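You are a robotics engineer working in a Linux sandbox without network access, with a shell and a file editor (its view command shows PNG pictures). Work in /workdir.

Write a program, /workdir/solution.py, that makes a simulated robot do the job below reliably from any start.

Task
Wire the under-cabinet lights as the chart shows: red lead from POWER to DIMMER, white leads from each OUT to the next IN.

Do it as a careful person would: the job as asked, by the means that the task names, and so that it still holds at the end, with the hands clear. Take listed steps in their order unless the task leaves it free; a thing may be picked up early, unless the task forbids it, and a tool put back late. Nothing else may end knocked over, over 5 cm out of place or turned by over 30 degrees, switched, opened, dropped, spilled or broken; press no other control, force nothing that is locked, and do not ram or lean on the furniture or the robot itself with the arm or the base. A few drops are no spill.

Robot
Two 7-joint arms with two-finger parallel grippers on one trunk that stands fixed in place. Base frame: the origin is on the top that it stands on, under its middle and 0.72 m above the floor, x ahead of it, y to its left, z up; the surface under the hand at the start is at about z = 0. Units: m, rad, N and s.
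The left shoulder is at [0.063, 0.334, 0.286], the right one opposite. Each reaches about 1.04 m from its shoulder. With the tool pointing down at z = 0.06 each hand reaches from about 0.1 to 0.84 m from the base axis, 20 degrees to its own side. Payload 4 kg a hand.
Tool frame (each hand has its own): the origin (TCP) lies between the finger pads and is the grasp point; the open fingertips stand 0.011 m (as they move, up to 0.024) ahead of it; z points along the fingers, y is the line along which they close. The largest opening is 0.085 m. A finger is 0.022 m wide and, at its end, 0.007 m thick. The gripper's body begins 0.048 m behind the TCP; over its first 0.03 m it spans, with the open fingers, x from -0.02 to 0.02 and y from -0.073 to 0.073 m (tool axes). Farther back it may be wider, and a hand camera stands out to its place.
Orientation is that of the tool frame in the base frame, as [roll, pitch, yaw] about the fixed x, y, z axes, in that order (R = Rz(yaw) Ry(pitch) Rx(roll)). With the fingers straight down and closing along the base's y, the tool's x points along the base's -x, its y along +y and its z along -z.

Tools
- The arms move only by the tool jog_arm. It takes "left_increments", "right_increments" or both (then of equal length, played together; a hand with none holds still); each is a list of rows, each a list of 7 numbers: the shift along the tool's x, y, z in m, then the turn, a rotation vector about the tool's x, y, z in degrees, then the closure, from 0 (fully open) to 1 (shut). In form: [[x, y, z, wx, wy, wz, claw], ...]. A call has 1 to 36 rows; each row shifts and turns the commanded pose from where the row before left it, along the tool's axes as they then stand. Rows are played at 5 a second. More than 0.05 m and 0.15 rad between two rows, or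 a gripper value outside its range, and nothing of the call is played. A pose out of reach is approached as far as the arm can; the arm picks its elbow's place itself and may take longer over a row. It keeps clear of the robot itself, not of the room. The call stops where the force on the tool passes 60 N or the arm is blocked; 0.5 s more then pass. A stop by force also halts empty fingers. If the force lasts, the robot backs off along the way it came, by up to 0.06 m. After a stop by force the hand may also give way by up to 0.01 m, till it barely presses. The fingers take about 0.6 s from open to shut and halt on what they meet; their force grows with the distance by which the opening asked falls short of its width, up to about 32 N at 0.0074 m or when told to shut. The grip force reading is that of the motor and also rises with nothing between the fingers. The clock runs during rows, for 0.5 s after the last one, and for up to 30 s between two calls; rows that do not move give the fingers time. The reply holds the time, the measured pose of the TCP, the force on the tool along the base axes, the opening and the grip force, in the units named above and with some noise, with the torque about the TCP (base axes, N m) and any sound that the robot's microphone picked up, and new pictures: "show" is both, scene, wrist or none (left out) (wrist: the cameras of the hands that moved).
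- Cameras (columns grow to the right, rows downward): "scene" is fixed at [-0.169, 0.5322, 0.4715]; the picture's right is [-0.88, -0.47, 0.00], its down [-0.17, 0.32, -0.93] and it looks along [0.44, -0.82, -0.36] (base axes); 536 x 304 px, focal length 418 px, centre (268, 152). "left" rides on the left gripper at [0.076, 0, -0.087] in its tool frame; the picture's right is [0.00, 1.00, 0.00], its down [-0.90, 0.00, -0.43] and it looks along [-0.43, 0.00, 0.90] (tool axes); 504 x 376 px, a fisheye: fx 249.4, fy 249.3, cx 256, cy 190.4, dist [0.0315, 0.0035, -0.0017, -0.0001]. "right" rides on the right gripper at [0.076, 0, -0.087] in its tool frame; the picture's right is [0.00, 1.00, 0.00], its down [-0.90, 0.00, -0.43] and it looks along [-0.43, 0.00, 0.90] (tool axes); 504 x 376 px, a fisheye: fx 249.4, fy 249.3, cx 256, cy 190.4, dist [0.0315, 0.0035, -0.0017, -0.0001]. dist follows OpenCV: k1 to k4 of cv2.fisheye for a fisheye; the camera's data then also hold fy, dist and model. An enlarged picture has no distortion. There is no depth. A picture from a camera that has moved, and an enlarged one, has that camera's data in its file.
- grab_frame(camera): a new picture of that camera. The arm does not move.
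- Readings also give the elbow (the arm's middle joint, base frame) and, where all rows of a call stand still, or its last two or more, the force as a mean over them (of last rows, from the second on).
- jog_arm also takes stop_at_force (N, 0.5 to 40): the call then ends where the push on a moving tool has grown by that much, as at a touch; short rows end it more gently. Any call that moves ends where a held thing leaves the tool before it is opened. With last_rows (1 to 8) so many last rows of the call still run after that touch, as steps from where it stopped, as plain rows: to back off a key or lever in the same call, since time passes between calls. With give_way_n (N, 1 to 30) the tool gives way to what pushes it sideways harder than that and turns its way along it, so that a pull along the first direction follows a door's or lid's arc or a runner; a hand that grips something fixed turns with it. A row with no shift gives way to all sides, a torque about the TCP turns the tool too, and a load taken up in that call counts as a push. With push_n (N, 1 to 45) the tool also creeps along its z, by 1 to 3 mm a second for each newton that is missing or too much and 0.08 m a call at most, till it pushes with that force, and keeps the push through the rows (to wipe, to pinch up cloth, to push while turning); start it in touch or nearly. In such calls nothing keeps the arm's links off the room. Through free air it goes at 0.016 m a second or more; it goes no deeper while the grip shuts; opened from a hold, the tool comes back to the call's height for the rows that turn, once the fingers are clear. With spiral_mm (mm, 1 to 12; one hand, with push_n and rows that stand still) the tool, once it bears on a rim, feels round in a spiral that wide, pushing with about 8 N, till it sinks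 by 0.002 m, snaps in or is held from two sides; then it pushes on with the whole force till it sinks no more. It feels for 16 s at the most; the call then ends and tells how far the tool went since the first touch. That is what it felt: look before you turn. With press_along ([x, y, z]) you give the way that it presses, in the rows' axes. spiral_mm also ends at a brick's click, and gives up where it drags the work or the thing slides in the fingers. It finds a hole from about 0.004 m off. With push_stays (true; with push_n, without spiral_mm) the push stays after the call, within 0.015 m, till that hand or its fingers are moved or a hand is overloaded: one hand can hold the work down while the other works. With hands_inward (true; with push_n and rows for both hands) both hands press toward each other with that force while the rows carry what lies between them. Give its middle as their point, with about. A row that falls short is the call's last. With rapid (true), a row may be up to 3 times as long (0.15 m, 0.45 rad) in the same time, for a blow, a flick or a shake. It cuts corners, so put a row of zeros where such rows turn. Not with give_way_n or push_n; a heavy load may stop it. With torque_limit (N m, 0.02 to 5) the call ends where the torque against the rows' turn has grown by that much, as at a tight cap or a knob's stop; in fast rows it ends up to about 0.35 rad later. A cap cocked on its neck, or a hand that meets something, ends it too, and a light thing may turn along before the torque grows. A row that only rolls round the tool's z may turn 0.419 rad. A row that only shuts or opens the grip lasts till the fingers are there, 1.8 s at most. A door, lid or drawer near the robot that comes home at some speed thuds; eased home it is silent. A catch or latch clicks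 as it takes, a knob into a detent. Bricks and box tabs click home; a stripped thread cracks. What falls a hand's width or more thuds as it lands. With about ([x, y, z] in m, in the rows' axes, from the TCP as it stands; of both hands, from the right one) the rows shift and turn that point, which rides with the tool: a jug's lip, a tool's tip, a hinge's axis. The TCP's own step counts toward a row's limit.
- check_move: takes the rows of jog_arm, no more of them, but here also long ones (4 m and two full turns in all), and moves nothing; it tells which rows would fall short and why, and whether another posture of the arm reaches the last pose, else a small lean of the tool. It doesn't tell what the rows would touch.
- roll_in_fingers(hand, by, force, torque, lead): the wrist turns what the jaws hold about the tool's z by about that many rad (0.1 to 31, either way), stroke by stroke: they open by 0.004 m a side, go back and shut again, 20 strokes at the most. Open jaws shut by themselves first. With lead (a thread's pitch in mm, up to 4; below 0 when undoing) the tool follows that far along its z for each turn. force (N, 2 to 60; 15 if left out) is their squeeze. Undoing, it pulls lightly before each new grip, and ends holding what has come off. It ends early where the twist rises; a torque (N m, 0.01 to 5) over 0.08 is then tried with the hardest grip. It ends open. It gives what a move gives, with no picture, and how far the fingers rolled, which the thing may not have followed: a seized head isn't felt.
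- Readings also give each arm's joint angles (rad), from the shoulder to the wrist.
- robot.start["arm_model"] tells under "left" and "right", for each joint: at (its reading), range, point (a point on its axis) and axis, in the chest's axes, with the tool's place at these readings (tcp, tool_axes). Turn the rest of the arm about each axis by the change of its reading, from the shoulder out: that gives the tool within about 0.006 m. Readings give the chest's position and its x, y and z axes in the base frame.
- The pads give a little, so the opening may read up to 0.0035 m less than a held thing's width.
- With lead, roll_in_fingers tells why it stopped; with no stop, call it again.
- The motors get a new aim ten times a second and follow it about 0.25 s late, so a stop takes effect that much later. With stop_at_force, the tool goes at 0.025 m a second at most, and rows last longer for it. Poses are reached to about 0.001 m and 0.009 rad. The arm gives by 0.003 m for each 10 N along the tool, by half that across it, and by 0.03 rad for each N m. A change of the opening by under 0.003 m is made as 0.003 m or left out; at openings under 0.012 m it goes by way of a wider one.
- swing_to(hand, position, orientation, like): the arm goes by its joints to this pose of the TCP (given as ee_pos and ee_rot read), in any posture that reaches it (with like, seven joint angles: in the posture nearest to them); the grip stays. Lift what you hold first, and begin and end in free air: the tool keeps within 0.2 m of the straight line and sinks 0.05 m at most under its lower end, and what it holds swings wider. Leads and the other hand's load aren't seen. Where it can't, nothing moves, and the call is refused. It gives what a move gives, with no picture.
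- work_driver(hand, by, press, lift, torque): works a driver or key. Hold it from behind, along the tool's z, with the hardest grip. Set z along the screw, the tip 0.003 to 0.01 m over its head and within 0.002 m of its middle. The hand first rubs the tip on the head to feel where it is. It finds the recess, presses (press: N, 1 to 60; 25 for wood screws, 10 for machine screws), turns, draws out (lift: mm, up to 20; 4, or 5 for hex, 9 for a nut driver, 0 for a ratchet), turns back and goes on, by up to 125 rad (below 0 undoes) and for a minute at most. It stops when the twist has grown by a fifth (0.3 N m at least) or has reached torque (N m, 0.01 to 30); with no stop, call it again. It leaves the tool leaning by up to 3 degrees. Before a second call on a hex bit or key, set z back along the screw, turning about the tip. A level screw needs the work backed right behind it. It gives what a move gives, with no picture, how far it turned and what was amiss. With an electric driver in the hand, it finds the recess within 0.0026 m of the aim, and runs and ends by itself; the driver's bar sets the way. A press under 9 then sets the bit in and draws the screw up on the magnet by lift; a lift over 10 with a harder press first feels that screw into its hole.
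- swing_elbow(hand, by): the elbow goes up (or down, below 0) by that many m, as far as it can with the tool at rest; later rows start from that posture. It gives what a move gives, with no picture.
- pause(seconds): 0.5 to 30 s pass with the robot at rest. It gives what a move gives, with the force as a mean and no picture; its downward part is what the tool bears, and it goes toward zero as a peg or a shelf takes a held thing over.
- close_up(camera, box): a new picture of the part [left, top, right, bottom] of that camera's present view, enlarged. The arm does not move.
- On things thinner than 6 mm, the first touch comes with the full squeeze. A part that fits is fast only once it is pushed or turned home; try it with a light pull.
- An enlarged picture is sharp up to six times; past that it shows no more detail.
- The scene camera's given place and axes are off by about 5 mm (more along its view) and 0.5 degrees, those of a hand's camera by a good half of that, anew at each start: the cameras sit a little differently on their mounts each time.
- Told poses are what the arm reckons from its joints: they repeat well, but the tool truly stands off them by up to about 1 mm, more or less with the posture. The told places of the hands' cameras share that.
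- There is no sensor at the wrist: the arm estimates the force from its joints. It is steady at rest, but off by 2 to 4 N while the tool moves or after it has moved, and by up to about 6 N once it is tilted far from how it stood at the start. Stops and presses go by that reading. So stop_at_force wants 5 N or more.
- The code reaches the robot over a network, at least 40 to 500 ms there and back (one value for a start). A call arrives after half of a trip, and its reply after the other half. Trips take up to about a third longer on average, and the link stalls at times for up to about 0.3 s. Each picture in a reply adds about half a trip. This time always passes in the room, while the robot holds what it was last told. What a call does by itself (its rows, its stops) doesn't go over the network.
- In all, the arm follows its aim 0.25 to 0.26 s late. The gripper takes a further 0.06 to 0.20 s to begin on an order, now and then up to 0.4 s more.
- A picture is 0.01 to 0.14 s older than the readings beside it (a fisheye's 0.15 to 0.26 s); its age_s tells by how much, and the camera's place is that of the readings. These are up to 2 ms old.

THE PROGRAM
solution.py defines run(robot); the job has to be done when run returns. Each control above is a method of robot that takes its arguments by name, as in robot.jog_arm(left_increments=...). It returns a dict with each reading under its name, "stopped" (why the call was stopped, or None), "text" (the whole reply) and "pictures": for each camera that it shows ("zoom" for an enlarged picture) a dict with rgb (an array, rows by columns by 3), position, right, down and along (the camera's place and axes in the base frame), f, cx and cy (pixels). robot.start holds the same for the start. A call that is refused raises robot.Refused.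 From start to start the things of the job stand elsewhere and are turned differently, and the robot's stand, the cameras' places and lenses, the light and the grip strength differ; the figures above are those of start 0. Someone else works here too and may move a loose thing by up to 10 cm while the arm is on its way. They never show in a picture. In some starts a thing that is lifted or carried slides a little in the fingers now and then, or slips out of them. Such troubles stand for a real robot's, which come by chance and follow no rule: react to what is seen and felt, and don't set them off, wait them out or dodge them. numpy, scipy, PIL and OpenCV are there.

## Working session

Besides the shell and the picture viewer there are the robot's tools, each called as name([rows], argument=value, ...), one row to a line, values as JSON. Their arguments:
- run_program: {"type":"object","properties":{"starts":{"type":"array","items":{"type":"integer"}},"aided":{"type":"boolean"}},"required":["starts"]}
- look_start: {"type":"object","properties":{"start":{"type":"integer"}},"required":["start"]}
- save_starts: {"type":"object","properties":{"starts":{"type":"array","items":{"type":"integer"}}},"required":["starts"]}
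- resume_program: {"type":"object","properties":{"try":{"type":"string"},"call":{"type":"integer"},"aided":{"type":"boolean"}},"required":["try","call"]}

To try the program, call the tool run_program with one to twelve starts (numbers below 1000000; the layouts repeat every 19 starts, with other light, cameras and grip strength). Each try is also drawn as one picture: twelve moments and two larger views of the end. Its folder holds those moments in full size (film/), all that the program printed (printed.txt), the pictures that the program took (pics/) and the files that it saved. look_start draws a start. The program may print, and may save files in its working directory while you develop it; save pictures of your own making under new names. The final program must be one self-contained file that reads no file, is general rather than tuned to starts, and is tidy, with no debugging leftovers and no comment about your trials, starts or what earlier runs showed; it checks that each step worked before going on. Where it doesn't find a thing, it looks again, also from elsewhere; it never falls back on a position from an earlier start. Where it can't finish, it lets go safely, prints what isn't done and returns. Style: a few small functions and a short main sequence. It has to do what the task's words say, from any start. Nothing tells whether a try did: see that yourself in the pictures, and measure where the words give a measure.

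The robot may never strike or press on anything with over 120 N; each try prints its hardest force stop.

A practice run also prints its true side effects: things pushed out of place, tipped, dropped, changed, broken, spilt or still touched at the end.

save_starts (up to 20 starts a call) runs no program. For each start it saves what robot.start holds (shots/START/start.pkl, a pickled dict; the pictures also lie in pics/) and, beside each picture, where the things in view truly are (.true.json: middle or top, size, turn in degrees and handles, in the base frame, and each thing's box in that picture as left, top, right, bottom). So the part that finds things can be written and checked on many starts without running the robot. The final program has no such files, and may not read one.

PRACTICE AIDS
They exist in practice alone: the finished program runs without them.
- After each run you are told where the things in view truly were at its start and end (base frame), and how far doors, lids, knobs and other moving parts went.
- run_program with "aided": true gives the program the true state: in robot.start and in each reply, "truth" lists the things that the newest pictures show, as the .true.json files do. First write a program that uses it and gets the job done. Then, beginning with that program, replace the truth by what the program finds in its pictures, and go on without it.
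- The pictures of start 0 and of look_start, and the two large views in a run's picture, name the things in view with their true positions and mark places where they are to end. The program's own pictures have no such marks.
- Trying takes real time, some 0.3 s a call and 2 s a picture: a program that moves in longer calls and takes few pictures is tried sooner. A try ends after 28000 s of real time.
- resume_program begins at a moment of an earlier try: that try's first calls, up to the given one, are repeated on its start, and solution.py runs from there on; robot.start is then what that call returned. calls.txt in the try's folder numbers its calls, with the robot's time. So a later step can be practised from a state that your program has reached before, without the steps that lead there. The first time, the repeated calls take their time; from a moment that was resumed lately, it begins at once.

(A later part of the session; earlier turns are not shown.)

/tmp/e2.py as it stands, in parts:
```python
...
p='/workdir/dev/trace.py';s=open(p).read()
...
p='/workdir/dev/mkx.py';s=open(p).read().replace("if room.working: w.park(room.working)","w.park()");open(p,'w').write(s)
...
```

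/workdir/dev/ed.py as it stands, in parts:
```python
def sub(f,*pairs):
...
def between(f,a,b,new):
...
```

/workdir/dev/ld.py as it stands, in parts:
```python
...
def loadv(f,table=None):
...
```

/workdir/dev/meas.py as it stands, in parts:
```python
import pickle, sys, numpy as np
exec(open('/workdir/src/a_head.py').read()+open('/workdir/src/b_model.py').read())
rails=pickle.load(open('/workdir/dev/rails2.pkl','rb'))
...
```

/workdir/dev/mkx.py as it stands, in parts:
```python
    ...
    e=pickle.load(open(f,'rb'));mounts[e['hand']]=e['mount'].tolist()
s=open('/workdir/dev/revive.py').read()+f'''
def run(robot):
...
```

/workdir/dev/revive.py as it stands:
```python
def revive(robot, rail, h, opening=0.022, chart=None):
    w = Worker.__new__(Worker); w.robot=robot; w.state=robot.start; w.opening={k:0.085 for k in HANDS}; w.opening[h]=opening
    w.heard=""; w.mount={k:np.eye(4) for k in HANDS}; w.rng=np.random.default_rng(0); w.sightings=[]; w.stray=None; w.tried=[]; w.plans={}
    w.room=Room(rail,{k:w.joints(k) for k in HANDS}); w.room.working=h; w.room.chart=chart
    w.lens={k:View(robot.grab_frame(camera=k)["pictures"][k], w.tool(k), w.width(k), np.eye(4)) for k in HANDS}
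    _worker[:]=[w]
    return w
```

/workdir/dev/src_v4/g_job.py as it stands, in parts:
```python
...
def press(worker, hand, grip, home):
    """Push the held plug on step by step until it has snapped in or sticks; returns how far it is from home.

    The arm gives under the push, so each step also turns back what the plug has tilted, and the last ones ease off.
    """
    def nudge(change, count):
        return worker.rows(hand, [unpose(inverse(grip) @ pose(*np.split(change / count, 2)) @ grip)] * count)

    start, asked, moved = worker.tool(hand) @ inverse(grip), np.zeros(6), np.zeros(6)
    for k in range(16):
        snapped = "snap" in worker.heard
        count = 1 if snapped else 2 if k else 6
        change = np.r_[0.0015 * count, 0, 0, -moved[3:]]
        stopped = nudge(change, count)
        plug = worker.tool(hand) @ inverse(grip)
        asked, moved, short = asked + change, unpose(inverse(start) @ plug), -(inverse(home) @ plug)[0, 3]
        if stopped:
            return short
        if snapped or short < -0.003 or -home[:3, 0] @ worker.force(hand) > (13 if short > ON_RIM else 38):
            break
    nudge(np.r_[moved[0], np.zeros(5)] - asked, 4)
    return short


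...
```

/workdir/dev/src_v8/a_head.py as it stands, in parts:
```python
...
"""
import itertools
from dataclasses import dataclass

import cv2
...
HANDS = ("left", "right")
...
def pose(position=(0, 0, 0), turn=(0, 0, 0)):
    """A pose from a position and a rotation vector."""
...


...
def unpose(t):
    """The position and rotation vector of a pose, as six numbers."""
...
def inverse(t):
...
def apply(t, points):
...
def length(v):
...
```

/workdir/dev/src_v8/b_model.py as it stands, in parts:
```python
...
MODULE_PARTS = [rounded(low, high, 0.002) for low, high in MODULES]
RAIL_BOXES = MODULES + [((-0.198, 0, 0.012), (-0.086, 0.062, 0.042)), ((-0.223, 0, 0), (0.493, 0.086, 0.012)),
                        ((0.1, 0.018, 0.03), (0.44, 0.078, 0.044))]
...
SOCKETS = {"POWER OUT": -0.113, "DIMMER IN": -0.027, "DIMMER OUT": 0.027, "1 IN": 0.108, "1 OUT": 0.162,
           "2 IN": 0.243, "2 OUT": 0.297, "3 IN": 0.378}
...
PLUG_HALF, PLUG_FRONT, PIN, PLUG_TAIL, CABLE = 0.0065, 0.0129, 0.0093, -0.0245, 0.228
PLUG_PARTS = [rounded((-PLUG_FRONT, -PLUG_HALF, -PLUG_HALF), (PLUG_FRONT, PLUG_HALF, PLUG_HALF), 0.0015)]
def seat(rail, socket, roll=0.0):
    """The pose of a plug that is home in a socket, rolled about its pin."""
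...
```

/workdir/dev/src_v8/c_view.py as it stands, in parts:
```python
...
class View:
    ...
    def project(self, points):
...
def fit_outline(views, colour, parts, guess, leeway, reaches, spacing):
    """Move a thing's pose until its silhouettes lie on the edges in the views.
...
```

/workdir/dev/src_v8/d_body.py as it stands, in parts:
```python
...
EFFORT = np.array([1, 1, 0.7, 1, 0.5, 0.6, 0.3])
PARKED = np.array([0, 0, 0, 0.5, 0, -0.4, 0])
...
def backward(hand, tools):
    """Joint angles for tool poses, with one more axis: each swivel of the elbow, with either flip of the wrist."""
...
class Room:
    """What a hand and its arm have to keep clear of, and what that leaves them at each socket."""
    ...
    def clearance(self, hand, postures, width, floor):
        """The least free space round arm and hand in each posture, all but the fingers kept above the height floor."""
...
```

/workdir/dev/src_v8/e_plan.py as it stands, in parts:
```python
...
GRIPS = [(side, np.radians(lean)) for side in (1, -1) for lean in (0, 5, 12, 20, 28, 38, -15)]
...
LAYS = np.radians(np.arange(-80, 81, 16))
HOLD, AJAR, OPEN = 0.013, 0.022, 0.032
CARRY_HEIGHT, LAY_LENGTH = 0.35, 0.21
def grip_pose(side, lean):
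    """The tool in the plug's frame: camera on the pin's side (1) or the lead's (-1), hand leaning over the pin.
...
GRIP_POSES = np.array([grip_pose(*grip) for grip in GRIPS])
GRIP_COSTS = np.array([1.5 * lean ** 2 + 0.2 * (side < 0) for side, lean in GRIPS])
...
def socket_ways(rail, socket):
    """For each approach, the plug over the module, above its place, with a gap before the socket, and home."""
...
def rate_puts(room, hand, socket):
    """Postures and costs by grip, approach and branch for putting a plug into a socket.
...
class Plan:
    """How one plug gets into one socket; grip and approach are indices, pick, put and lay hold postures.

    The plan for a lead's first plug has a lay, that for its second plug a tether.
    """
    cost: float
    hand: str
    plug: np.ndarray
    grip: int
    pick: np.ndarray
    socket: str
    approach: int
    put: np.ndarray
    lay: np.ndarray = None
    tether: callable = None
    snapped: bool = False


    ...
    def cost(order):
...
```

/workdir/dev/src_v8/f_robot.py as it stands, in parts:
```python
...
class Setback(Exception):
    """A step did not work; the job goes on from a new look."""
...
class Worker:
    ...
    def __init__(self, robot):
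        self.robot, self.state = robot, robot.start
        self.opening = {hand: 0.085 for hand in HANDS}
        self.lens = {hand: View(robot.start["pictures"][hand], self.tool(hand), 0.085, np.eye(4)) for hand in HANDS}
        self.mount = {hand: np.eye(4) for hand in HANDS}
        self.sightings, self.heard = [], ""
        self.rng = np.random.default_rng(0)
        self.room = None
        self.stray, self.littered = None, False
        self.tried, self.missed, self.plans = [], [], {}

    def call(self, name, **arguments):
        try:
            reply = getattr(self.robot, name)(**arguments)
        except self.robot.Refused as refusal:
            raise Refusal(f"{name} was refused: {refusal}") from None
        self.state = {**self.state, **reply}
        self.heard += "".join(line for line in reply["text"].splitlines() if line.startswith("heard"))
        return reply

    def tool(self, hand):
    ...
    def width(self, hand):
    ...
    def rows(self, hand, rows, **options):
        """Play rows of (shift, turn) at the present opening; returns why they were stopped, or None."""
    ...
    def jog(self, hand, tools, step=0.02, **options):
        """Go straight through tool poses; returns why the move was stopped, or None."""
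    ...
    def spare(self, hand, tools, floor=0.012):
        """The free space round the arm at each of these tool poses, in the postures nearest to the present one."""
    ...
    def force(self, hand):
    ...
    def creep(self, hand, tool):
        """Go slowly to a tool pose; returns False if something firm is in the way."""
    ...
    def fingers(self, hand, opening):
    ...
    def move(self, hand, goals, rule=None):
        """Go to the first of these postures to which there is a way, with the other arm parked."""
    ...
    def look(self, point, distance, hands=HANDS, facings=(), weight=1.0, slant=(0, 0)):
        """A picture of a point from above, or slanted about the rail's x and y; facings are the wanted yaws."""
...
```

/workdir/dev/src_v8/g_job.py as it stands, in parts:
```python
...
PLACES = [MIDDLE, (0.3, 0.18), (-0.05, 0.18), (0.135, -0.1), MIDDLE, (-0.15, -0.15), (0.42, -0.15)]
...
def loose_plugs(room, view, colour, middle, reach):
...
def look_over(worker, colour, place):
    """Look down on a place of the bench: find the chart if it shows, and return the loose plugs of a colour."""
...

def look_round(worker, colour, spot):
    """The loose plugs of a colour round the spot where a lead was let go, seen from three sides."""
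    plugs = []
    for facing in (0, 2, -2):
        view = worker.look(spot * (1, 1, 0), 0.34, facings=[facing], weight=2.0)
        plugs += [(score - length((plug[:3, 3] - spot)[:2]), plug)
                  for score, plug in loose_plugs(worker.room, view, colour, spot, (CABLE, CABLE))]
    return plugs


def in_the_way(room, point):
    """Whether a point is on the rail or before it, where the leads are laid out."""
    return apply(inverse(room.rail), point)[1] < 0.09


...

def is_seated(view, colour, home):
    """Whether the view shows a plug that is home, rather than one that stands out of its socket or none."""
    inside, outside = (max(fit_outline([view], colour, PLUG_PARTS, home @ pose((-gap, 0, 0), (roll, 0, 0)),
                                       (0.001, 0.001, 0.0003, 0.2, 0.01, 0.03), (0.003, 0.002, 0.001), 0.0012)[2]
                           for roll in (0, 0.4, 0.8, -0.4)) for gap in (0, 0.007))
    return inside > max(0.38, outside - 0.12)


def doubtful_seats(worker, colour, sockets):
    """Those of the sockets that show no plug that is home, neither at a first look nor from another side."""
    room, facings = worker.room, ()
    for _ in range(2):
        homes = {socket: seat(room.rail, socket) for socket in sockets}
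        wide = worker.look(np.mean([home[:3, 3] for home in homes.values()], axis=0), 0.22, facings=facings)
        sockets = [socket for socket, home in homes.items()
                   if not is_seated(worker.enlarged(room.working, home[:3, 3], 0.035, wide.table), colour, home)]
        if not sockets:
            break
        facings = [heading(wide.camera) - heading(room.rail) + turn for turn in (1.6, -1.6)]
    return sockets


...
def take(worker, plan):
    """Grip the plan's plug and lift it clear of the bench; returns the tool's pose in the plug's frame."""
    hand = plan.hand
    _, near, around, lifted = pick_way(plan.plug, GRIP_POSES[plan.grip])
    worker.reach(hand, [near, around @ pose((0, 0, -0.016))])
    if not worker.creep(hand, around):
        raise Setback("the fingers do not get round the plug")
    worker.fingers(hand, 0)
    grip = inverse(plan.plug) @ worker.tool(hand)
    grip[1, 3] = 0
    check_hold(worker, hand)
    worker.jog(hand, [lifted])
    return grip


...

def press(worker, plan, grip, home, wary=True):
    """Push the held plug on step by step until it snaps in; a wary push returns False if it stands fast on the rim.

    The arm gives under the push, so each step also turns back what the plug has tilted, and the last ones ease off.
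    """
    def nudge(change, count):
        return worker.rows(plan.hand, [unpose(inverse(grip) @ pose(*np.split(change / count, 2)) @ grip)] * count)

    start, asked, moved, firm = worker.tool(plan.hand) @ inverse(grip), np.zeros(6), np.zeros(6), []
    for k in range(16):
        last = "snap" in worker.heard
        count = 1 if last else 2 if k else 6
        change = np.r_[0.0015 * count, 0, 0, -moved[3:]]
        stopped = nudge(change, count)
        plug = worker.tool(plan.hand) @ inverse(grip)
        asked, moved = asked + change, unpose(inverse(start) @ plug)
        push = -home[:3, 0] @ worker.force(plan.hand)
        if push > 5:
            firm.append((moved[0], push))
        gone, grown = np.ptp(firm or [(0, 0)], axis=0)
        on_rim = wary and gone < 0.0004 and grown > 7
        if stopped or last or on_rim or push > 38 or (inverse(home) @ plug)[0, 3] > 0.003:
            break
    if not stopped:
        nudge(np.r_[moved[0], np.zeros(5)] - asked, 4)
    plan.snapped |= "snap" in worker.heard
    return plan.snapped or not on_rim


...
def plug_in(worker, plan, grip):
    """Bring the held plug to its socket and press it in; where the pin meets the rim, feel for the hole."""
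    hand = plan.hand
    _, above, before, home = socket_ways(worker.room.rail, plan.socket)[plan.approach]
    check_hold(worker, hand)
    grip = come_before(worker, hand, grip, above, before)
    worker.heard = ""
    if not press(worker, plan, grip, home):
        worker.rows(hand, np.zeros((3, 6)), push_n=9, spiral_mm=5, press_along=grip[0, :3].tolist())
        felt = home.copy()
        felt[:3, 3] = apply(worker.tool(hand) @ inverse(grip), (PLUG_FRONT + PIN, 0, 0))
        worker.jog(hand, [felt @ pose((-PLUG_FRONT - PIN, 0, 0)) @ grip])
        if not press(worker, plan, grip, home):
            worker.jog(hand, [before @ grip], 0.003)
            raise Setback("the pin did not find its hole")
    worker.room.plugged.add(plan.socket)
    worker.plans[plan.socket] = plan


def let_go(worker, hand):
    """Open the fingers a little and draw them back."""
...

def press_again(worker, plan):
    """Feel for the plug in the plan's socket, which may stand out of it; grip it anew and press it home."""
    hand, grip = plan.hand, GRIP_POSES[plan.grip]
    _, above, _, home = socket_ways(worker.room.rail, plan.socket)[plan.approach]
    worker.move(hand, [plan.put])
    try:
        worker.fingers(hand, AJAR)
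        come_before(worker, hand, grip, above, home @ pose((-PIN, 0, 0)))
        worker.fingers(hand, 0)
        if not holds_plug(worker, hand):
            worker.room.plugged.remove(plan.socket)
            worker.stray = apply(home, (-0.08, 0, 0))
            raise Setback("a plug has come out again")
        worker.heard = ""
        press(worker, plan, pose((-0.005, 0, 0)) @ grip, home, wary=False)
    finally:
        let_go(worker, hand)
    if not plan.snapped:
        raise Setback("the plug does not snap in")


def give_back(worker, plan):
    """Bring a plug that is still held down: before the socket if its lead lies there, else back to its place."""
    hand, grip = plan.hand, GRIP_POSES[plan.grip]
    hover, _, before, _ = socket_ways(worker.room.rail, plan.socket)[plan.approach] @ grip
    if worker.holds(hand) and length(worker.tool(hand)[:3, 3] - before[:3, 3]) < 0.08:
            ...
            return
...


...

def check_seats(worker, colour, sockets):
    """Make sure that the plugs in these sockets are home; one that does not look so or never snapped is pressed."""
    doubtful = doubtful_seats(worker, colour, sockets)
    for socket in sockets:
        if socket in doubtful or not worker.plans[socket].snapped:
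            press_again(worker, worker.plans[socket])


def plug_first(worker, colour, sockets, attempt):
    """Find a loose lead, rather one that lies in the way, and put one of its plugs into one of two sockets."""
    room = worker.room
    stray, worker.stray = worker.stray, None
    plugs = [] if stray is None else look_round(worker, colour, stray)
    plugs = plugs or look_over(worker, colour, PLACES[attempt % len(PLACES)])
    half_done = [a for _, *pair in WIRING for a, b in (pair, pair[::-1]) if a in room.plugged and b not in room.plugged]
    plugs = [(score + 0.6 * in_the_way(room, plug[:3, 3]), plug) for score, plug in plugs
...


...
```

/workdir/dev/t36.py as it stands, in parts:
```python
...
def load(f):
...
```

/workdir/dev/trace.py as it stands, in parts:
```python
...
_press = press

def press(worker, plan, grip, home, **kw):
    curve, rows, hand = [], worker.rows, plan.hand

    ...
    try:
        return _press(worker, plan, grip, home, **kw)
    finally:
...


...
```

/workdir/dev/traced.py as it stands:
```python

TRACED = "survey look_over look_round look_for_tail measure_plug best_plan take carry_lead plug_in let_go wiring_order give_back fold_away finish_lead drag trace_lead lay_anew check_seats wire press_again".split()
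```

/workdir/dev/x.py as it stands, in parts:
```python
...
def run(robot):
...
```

```bash
cd /workdir; cat dev/ld.py; cat > dev/t54.py <<'EOF'
exec(open('/workdir/dev/ld.py').read())
rails=pickle.load(open('/workdir/dev/rails2.pkl','rb'))
for k in (0,1,2,3,4,7,11,13,17,18,12,5):
    room=Room(rails[k],{h:PARKED for h in HANDS});room.chart=rails[k]@pose((0.1,0.3,0));out=[]
    for s in SOCKETS:
        best=min(((rate_puts(room,h,s),h) for h in HANDS),key=lambda x:(x[0][1]+GRIP_COSTS[:,None,None]).min())
        (post,cost),h=best;g,r,b=np.unravel_index((cost+GRIP_COSTS[:,None,None]).argmin(),cost.shape)
        home=socket_ways(room.rail,s)[r,3];q=post[g,r,b,-1];ok=''
        for lean in (0,.2,-.2):
          grip=pose((-0.0224,0,0))@grip_pose(GRIPS[g][0],lean)
          for roll in (0,.2,-.2,.4,-.4,.6,-.6):
            P=backward(h,home@pose((-0.007,0,0),(roll,0,0))@grip);p=P[length((P-q)*EFFORT).argmin()]
            if not ok and room.clearance(h,p[None],HOLD,0.025)[0]>0: ok=f'{lean}/{roll}'
        out.append(ok or 'X')
    print(k,out)
EOF
python dev/t54.py
```

```text
import glob,pickle,sys,os
src=''.join(open(f).read() for f in sorted(glob.glob('/workdir/src/*.py')))
exec(compile(src,'src','exec'))
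np.set_printoptions(precision=4,suppress=True,linewidth=170)
def toolof(st,h):
    T=np.eye(4);T[:3,:3]=Rotation.from_euler('xyz',st[h+'_ee_rot']).as_matrix();T[:3,3]=st[h+'_ee_pos'];return T
def mk(p,st,h,corr=np.eye(4),table=None):
    v=View(p,toolof(st,h),st[h+'_width'],corr,table);v.hand=h
    return v
def survey_views(s):
    d=glob.glob(f'/workdir/runs/00[67]_start{s}')[0];out=[]
    for f in sorted(glob.glob(d+'/p0*.pkl')):
        p,st,_=pickle.load(open(f,'rb'));out.append(mk(p,st,f.split('_')[-1][:-4]))
    return out
def draw(v,P,col=(0,255,0),im=None,k=1):
    if im is None: im=cv2.resize(v.rgb.astype(np.uint8),None,fx=k,fy=k,interpolation=cv2.INTER_CUBIC)
    for u in v.project(np.asarray(P)):
        u=(u+0.5)*k-0.5
        if 0<=u[0]<im.shape[1]-1 and 0<=u[1]<im.shape[0]-1: im[int(round(u[1])),int(round(u[0]))]=col
    return im
def sheet(ims,cols,f='/workdir/dev/s.png'):
    ims=[np.dstack([i]*3) if i.ndim==2 else i for i in ims]
    H=max(i.shape[0] for i in ims);W=max(i.shape[1] for i in ims)
    o=np.zeros(((len(ims)+cols-1)//cols*H,cols*W,3),np.uint8)
    for k,i in enumerate(ims): o[k//cols*H:k//cols*H+i.shape[0],k%cols*W:k%cols*W+i.shape[1]]=i
    cv2.imwrite(f,o[:,:,::-1])
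def truth0(s):
    import json;T={}
    for c in ['scene','left','right']:
        for t in json.load(open(f'/workdir/shots/{s}/pics/000_{c}.true.json'))['things']: T[(t['name'],tuple(t['centre']))]=t
    return list(T.values())
def loadv(f,table=None):
    d=pickle.load(open(f,'rb'));v=mk(d['p'],d['st'],d['hand'],d['mount'],table);v.d=d;v.name=os.path.basename(f)[:-4];return v
def views_of(run):
    out=[];tab={}
    for f in sorted(glob.glob(f'/workdir/runs/{run}*/v*.pkl'),key=lambda f:int(os.path.basename(f)[1:-4])):
        d=pickle.load(open(f,'rb'));z=d['p'].get('model')!='fisheye'
        try: v=loadv(f,tab.get(d['hand']) if z else None)
        except Exception: v=loadv(f,np.zeros(3))
        tab[d['hand']]=v.table;out.append(v)
    return out
def label(v,im=None):
    im=v.rgb.astype(np.uint8).copy() if im is None else im
    cv2.putText(im,v.name+' '+(v.d['step'][-1] if v.d['step'] else ''),(5,18),0,0.6,(255,255,0),2);return im
0 ['X', '0.2/0', '0/0', '0/0', '0/-0.2', 'X', 'X', '0/0']
1 ['0/0', '0/0', '0/0', '0/0', '0/-0.2', 'X', 'X', '0/0.2']
2 ['0/0.6', '0/0', '0/0', '0/-0.2', '0/-0.4', 'X', '0/0.2', '0/0']
3 ['0/0', '0/0', '0/0', '0/0', '0/0', '0/-0.2', '0/-0.4', '0/-0.4']
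4 ['0/-0.2', '0/0.4', '0/0', '0/0', '0/0', '0/0', '0/0', '0/0']
7 ['0.2/0.6', '0/0', '0/0', '0/0', '0/0', '0/0', '0/0', '0/0']
11 ['0/0', '0/0', '0/0', '0/0', '0/0', '0/-0.4', 'X', 'X']
13 ['0/0', '0/0', '0/0', '0/0', '0/0', '0/-0.4', '0.2/0', '0.2/0']
17 ['0/0', '0/0', '0/0', '0/0', '0/0', '0/0', '0/0', '0/0']
18 ['0/0', '0/0', '0/0', '0/0', '0/-0.2', '0/-0.2', 'X', '0/0.2']
12 ['0/0', '0/0', '0/0', '0/0', '0/0', '0/0', '0/0', '0/0']
5 ['0/0', '0/0', '0/0', '0/0', '0/0', '0/0', '0/0', '0/0']
```

```bash
cd /workdir && nproc && cat > dev/t55.py <<'EOF'
exec(open('/workdir/dev/ld.py').read())
from multiprocessing import Pool
def one(run):
    out=[];tab=None
    for f in sorted(glob.glob(run+'/v*.pkl'),key=lambda f:int(os.path.basename(f)[1:-4])):
        d=pickle.load(open(f,'rb'))
        if not d['step'] or d['step'][-1]!='check_seats': continue
        if d['p'].get('model')=='fisheye': tab=loadv(f).table;continue
        v=loadv(f,tab);rail=d['rail']
        s=min(SOCKETS,key=lambda s:length(v.project(seat(rail,s)[:3,3])-np.array(v.rgb.shape[1::-1])/2))
        col='red' if s in('POWER OUT','DIMMER IN') else 'white';home=seat(rail,s)
        sc=[max(fit_outline([v],col,PLUG_PARTS,home@pose(p,(0,-droop,0))@pose(turn=(roll,0,0)),lee,(0.003,0.002,0.001),0.0012)[2] for roll in (0,.4,.8,-.4))
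            for p,droop,lee in (((0,0,0),0,(.001,.001,.0003,.2,.01,.03)),((-.007,0,0),0,(.001,.001,.0003,.2,.01,.03)),((-.007,0,-.006),.35,(.001,.003,.001,.2,.05,.15)))]
        e=apply(inverse(home),v.eye)
        out.append((run[-12:],v.name,s,*np.round(sc,2),round(float(e[0]/e[2]),2)))
    return out
with Pool(4) as p: R=sum(p.map(one,sorted(glob.glob('/workdir/runs/044*')+glob.glob('/workdir/runs/040*')+glob.glob('/workdir/runs/051*'))),[])
pickle.dump(R,open('/tmp/seats.pkl','wb'))
neg=[r for r in R if '249' in r[0] and r[2]=='2 OUT'];pos=[r for r in R if r not in neg]
for r in neg: print(*r)
P=np.array([r[3:] for r in pos]);print(len(P));print(np.percentile(np.c_[P,P[:,0]-P[:,1],P[:,0]-P[:,2]],[0,1,3,10,50,90],axis=0))
EOF
time python dev/t55.py
```

```text
2
051_start249 v325 2 OUT 0.64 0.7 0.77 0.38
051_start249 v343 2 OUT 0.19 0.31 0.84 -0.01
051_start249 v349 2 OUT 0.41 0.37 0.86 0.38
051_start249 v372 2 OUT 0.16 0.21 0.81 0.17
051_start249 v377 2 OUT 0.07 0.17 0.6 0.17
051_start249 v401 2 OUT 0.19 0.41 0.83 -0.01
051_start249 v407 2 OUT 0.47 0.47 0.76 0.38
051_start249 v548 2 OUT 0.16 0.23 0.84 0.17
051_start249 v553 2 OUT 0.13 0.1 0.73 0.17
051_start249 v577 2 OUT 0.14 0.47 0.8 -0.0
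051_start249 v583 2 OUT 0.53 0.4 0.69 0.38
051_start249 v607 2 OUT 0.17 0.24 0.84 0.17
051_start249 v612 2 OUT 0.07 0.11 0.37 0.17
051_start249 v636 2 OUT 0.17 0.41 0.77 -0.01
051_start249 v642 2 OUT 0.49 0.33 0.71 0.38
486
[[ 0.51    0.21    0.26   -0.26   -0.01   -0.13  ]
 [ 0.56    0.29    0.31   -0.03    0.01   -0.08  ]
 [ 0.63    0.34    0.381  -0.02    0.0455 -0.06  ]
 [ 0.67    0.37    0.44   -0.01    0.145   0.04  ]
 [ 0.86    0.44    0.51    0.      0.41    0.35  ]
 [ 0.93    0.59    0.67    0.25    0.51    0.45  ]]
real	0m20.103s
user	0m34.557s
sys	0m1.834s
```

```bash
cd /workdir && cat > /tmp/e2.py <<'EOF'
exec(open('/workdir/dev/ed.py').read())
sub('a_head.py', "import itertools\n", "import itertools\nfrom contextlib import suppress\n")
sub('b_model.py', "(0.493, 0.086, 0.012)", "(0.493, 0.09, 0.012)")
sub('e_plan.py', "    snapped: bool = False\n", "",
    "HOLD, AJAR, OPEN = 0.013, 0.022, 0.032", "NECK, HOLD, AJAR, OPEN = 0.007, 0.013, 0.022, 0.032")
sub('f_robot.py', 'self.sightings, self.heard = [], ""', 'self.sightings, self.snapped = [], False',
    '''self.heard += "".join(line for line in reply["text"].splitlines() if line.startswith("heard"))''',
    '''self.snapped |= any(line.startswith("heard") and "snap" in line for line in reply["text"].splitlines())''')
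between('g_job.py', "def look_round(", "def in_the_way(", '''def look_round(worker, colour, spot):
    """The loose plugs of a colour round the spot where a lead was let go, seen from three sides."""
    views = []
    for facing in (0, 2, -2):
        with suppress(Setback):
            views.append(worker.look(spot * (1, 1, 0), 0.34, facings=[facing], weight=2.0))
    return [(score - length((plug[:3, 3] - spot)[:2]), plug)
            for view in views for score, plug in loose_plugs(worker.room, view, colour, spot, (0.3, 0.3))]


''')
between('g_job.py', "def is_seated(", "def doubtful_seats(", '''def is_seated(view, colour, home):
    """Whether the view shows a plug that is home, rather than none or one that stands or hangs out of its socket."""
    def match(place, play):
        leeway = (0.001, 0.001 * play, 0.0003 * play, 0.2, 0.01 * play, 0.03 * play)
        return max(fit_outline([view], colour, PLUG_PARTS, home @ place @ pose(turn=(roll, 0, 0)), leeway,
                               (0.003, 0.002, 0.001), 0.0012)[2] for roll in (0, 0.4, 0.8, -0.4))

    standing, hanging = match(pose((-0.007, 0, 0)), 1), match(pose((-0.007, 0, -0.006), (0, -0.35, 0)), 4)
    return match(pose(), 1) > max(0.45, standing - 0.1, hanging - 0.1)


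''')
sub('g_job.py',
 'def press(worker, plan, grip, home, wary=True):', 'def press(worker, hand, grip, home, wary=True, most=38):',
 'return worker.rows(plan.hand, [unpose(inverse(grip)', 'return worker.rows(hand, [unpose(inverse(grip)',
 'firm = worker.tool(plan.hand) @ inverse(grip)', 'firm = worker.tool(hand) @ inverse(grip)',
 '        plug = worker.tool(plan.hand) @ inverse(grip)', '        plug = worker.tool(hand) @ inverse(grip)',
 'last = "snap" in worker.heard', 'last = worker.snapped',
 'worker.force(plan.hand)', 'worker.force(hand)',
 'push > 38', 'push > most',
 '''    plan.snapped |= "snap" in worker.heard
    return plan.snapped or not on_rim''', '    return worker.snapped or not on_rim',
 '''    worker.heard = ""
    if not press(worker, plan, grip, home):''', '''    worker.snapped = False
    if not press(worker, hand, grip, home):''',
 '        if not press(worker, plan, grip, home):', '        if not press(worker, hand, grip, home):',
 '''    if not worker.creep(hand, around):
        raise Setback("the fingers do not get round the plug")''', '''    if not worker.creep(hand, around):
        worker.fingers(hand, AJAR)
        if not worker.creep(hand, around):
            raise Setback("the fingers do not get round the plug")''',
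 '''    if not plan.snapped:
        press_again(worker, plan)


def check''', '''    if not worker.snapped and not press_again(worker, plan):
        raise unplugged(worker, plan.socket)


def check''',
 '''    stray, worker.stray = worker.stray, None
    plugs = [] if stray is None else look_round(worker, colour, stray)
    plugs = plugs or look_over(worker, colour, PLACES[attempt % len(PLACES)])
''', '''    plugs = [] if worker.stray is None else look_round(worker, colour, worker.stray)
    if not plugs or attempt > 2:
        plugs += look_over(worker, colour, PLACES[attempt % len(PLACES)])
''')
between('g_job.py', "def press_again(", "def give_back(", '''def unplugged(worker, socket):
    """Note that a socket's plug is loose before it; returns the setback."""
    worker.room.plugged.remove(socket)
    worker.stray, worker.littered = apply(seat(worker.room.rail, socket), (-0.08, 0, 0)), True
    return Setback(f"the plug does not hold in {socket}")


def shove(worker, hand, side, home):
    """Press on the shoulders of the plug between the fingers, so that it cannot slide, if there is room behind it."""
    for lean, roll in itertools.product((0, 0.2), (0, 0.2, -0.2, 0.4, -0.4, 0.6, -0.6)):
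        grip, rolled = pose((-0.0224, 0, 0)) @ grip_pose(side, lean), home @ pose(turn=(roll, 0, 0))
        behind = rolled @ pose((-0.008, 0, 0)) @ grip
        if worker.spare(hand, behind, 0.025) > 0:
            worker.fingers(hand, AJAR)
            worker.creep(hand, behind)
            worker.fingers(hand, NECK)
            press(worker, hand, grip, rolled, wary=False, most=48)
            return


def press_again(worker, plan):
    """Grip the plug that may stand out of the plan's socket anew and press it; returns whether it snapped in."""
    hand, grip = plan.hand, GRIP_POSES[plan.grip]
    home = socket_ways(worker.room.rail, plan.socket)[plan.approach, -1]
    around = home @ pose((-PIN, 0, 0)) @ grip
    worker.move(hand, [plan.put])
    worker.snapped = False
    try:
        worker.fingers(hand, AJAR)
        worker.jog(hand, [around @ pose((0, 0, -0.025))])
        worker.creep(hand, around)
        worker.fingers(hand, 0)
        if worker.width(hand) < NECK:
            raise unplugged(worker, plan.socket)
        press(worker, hand, pose((-0.005, 0, 0)) @ grip, home, wary=False)
        if not worker.snapped:
            shove(worker, hand, GRIPS[plan.grip][0], home)
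    finally:
        let_go(worker, hand)
    return worker.snapped


''')
between('g_job.py', "def check_seats(", "def plug_first(", '''def check_seats(worker, colour, sockets):
    """Make sure that the plugs in these sockets are home; one that does not look so is pressed again."""
    for socket in doubtful_seats(worker, colour, sockets):
        if not press_again(worker, worker.plans[socket]) and doubtful_seats(worker, colour, [socket]):
            raise Setback(f"the plug in {socket} is not home")


''')
s=open('/workdir/dev/trace.py').read()
s=s.replace('def press(worker, plan, grip, home, **kw):\n    curve, rows, hand = [], worker.rows, plan.hand','def press(worker, hand, grip, home, **kw):\n    curve, rows = [], worker.rows').replace('_press(worker, plan, grip','_press(worker, hand, grip').replace('"snap" in worker.heard','worker.snapped')
open('/workdir/dev/trace.py','w').write(s)
s=open('/workdir/dev/traced.py').read().replace('press_again','press_again shove');open('/workdir/dev/traced.py','w').write(s)
s=open('/workdir/dev/revive.py').read().replace('w.heard=""','w.snapped=False; w.littered=False');open('/workdir/dev/revive.py','w').write(s)
EOF
python /tmp/e2.py && awk 'length>120' src/*.py; grep -n "heard\|snapped" src/*.py; dev/build.sh; python -m pyflakes solution.py 2>&1 | head
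```

```text
src/f_robot.py:22:        self.sightings, self.snapped = [], False
src/f_robot.py:34:        self.snapped |= any(line.startswith("heard") and "snap" in line for line in reply["text"].splitlines())
src/g_job.py:305:        last = worker.snapped
src/g_job.py:320:    return worker.snapped or not on_rim
src/g_job.py:340:    worker.snapped = False
src/g_job.py:380:    """Grip the plug that may stand out of the plan's socket anew and press it; returns whether it snapped in."""
src/g_job.py:385:    worker.snapped = False
src/g_job.py:394:        if not worker.snapped:
src/g_job.py:398:    return worker.snapped
src/g_job.py:508:    if not worker.snapped and not press_again(worker, plan):
1812 solution.py
python3.13: No module named pyflakes
```

```bash
cd /workdir; ls; wc -l src/*.py solution.py; cat dev/build.sh
```

```text
dev
pics
runs
shots
solution.py
src
start0
    73 src/a_head.py
    28 src/b_model.py
   243 src/c_view.py
   163 src/d_body.py
   286 src/e_plan.py
   240 src/f_robot.py
   609 src/g_job.py
  1812 solution.py
  3454 total
#!/bin/bash
# build.sh [final]
cd /workdir
cat src/*.py > solution.py
if [ "$1" != final ]; then cat dev/traced.py dev/trace.py >> solution.py; [ -n "$1" ] && cat "$1" >> solution.py; fi
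python -c "compile(open('/workdir/solution.py').read(),'s','exec')" && wc -l solution.py
```

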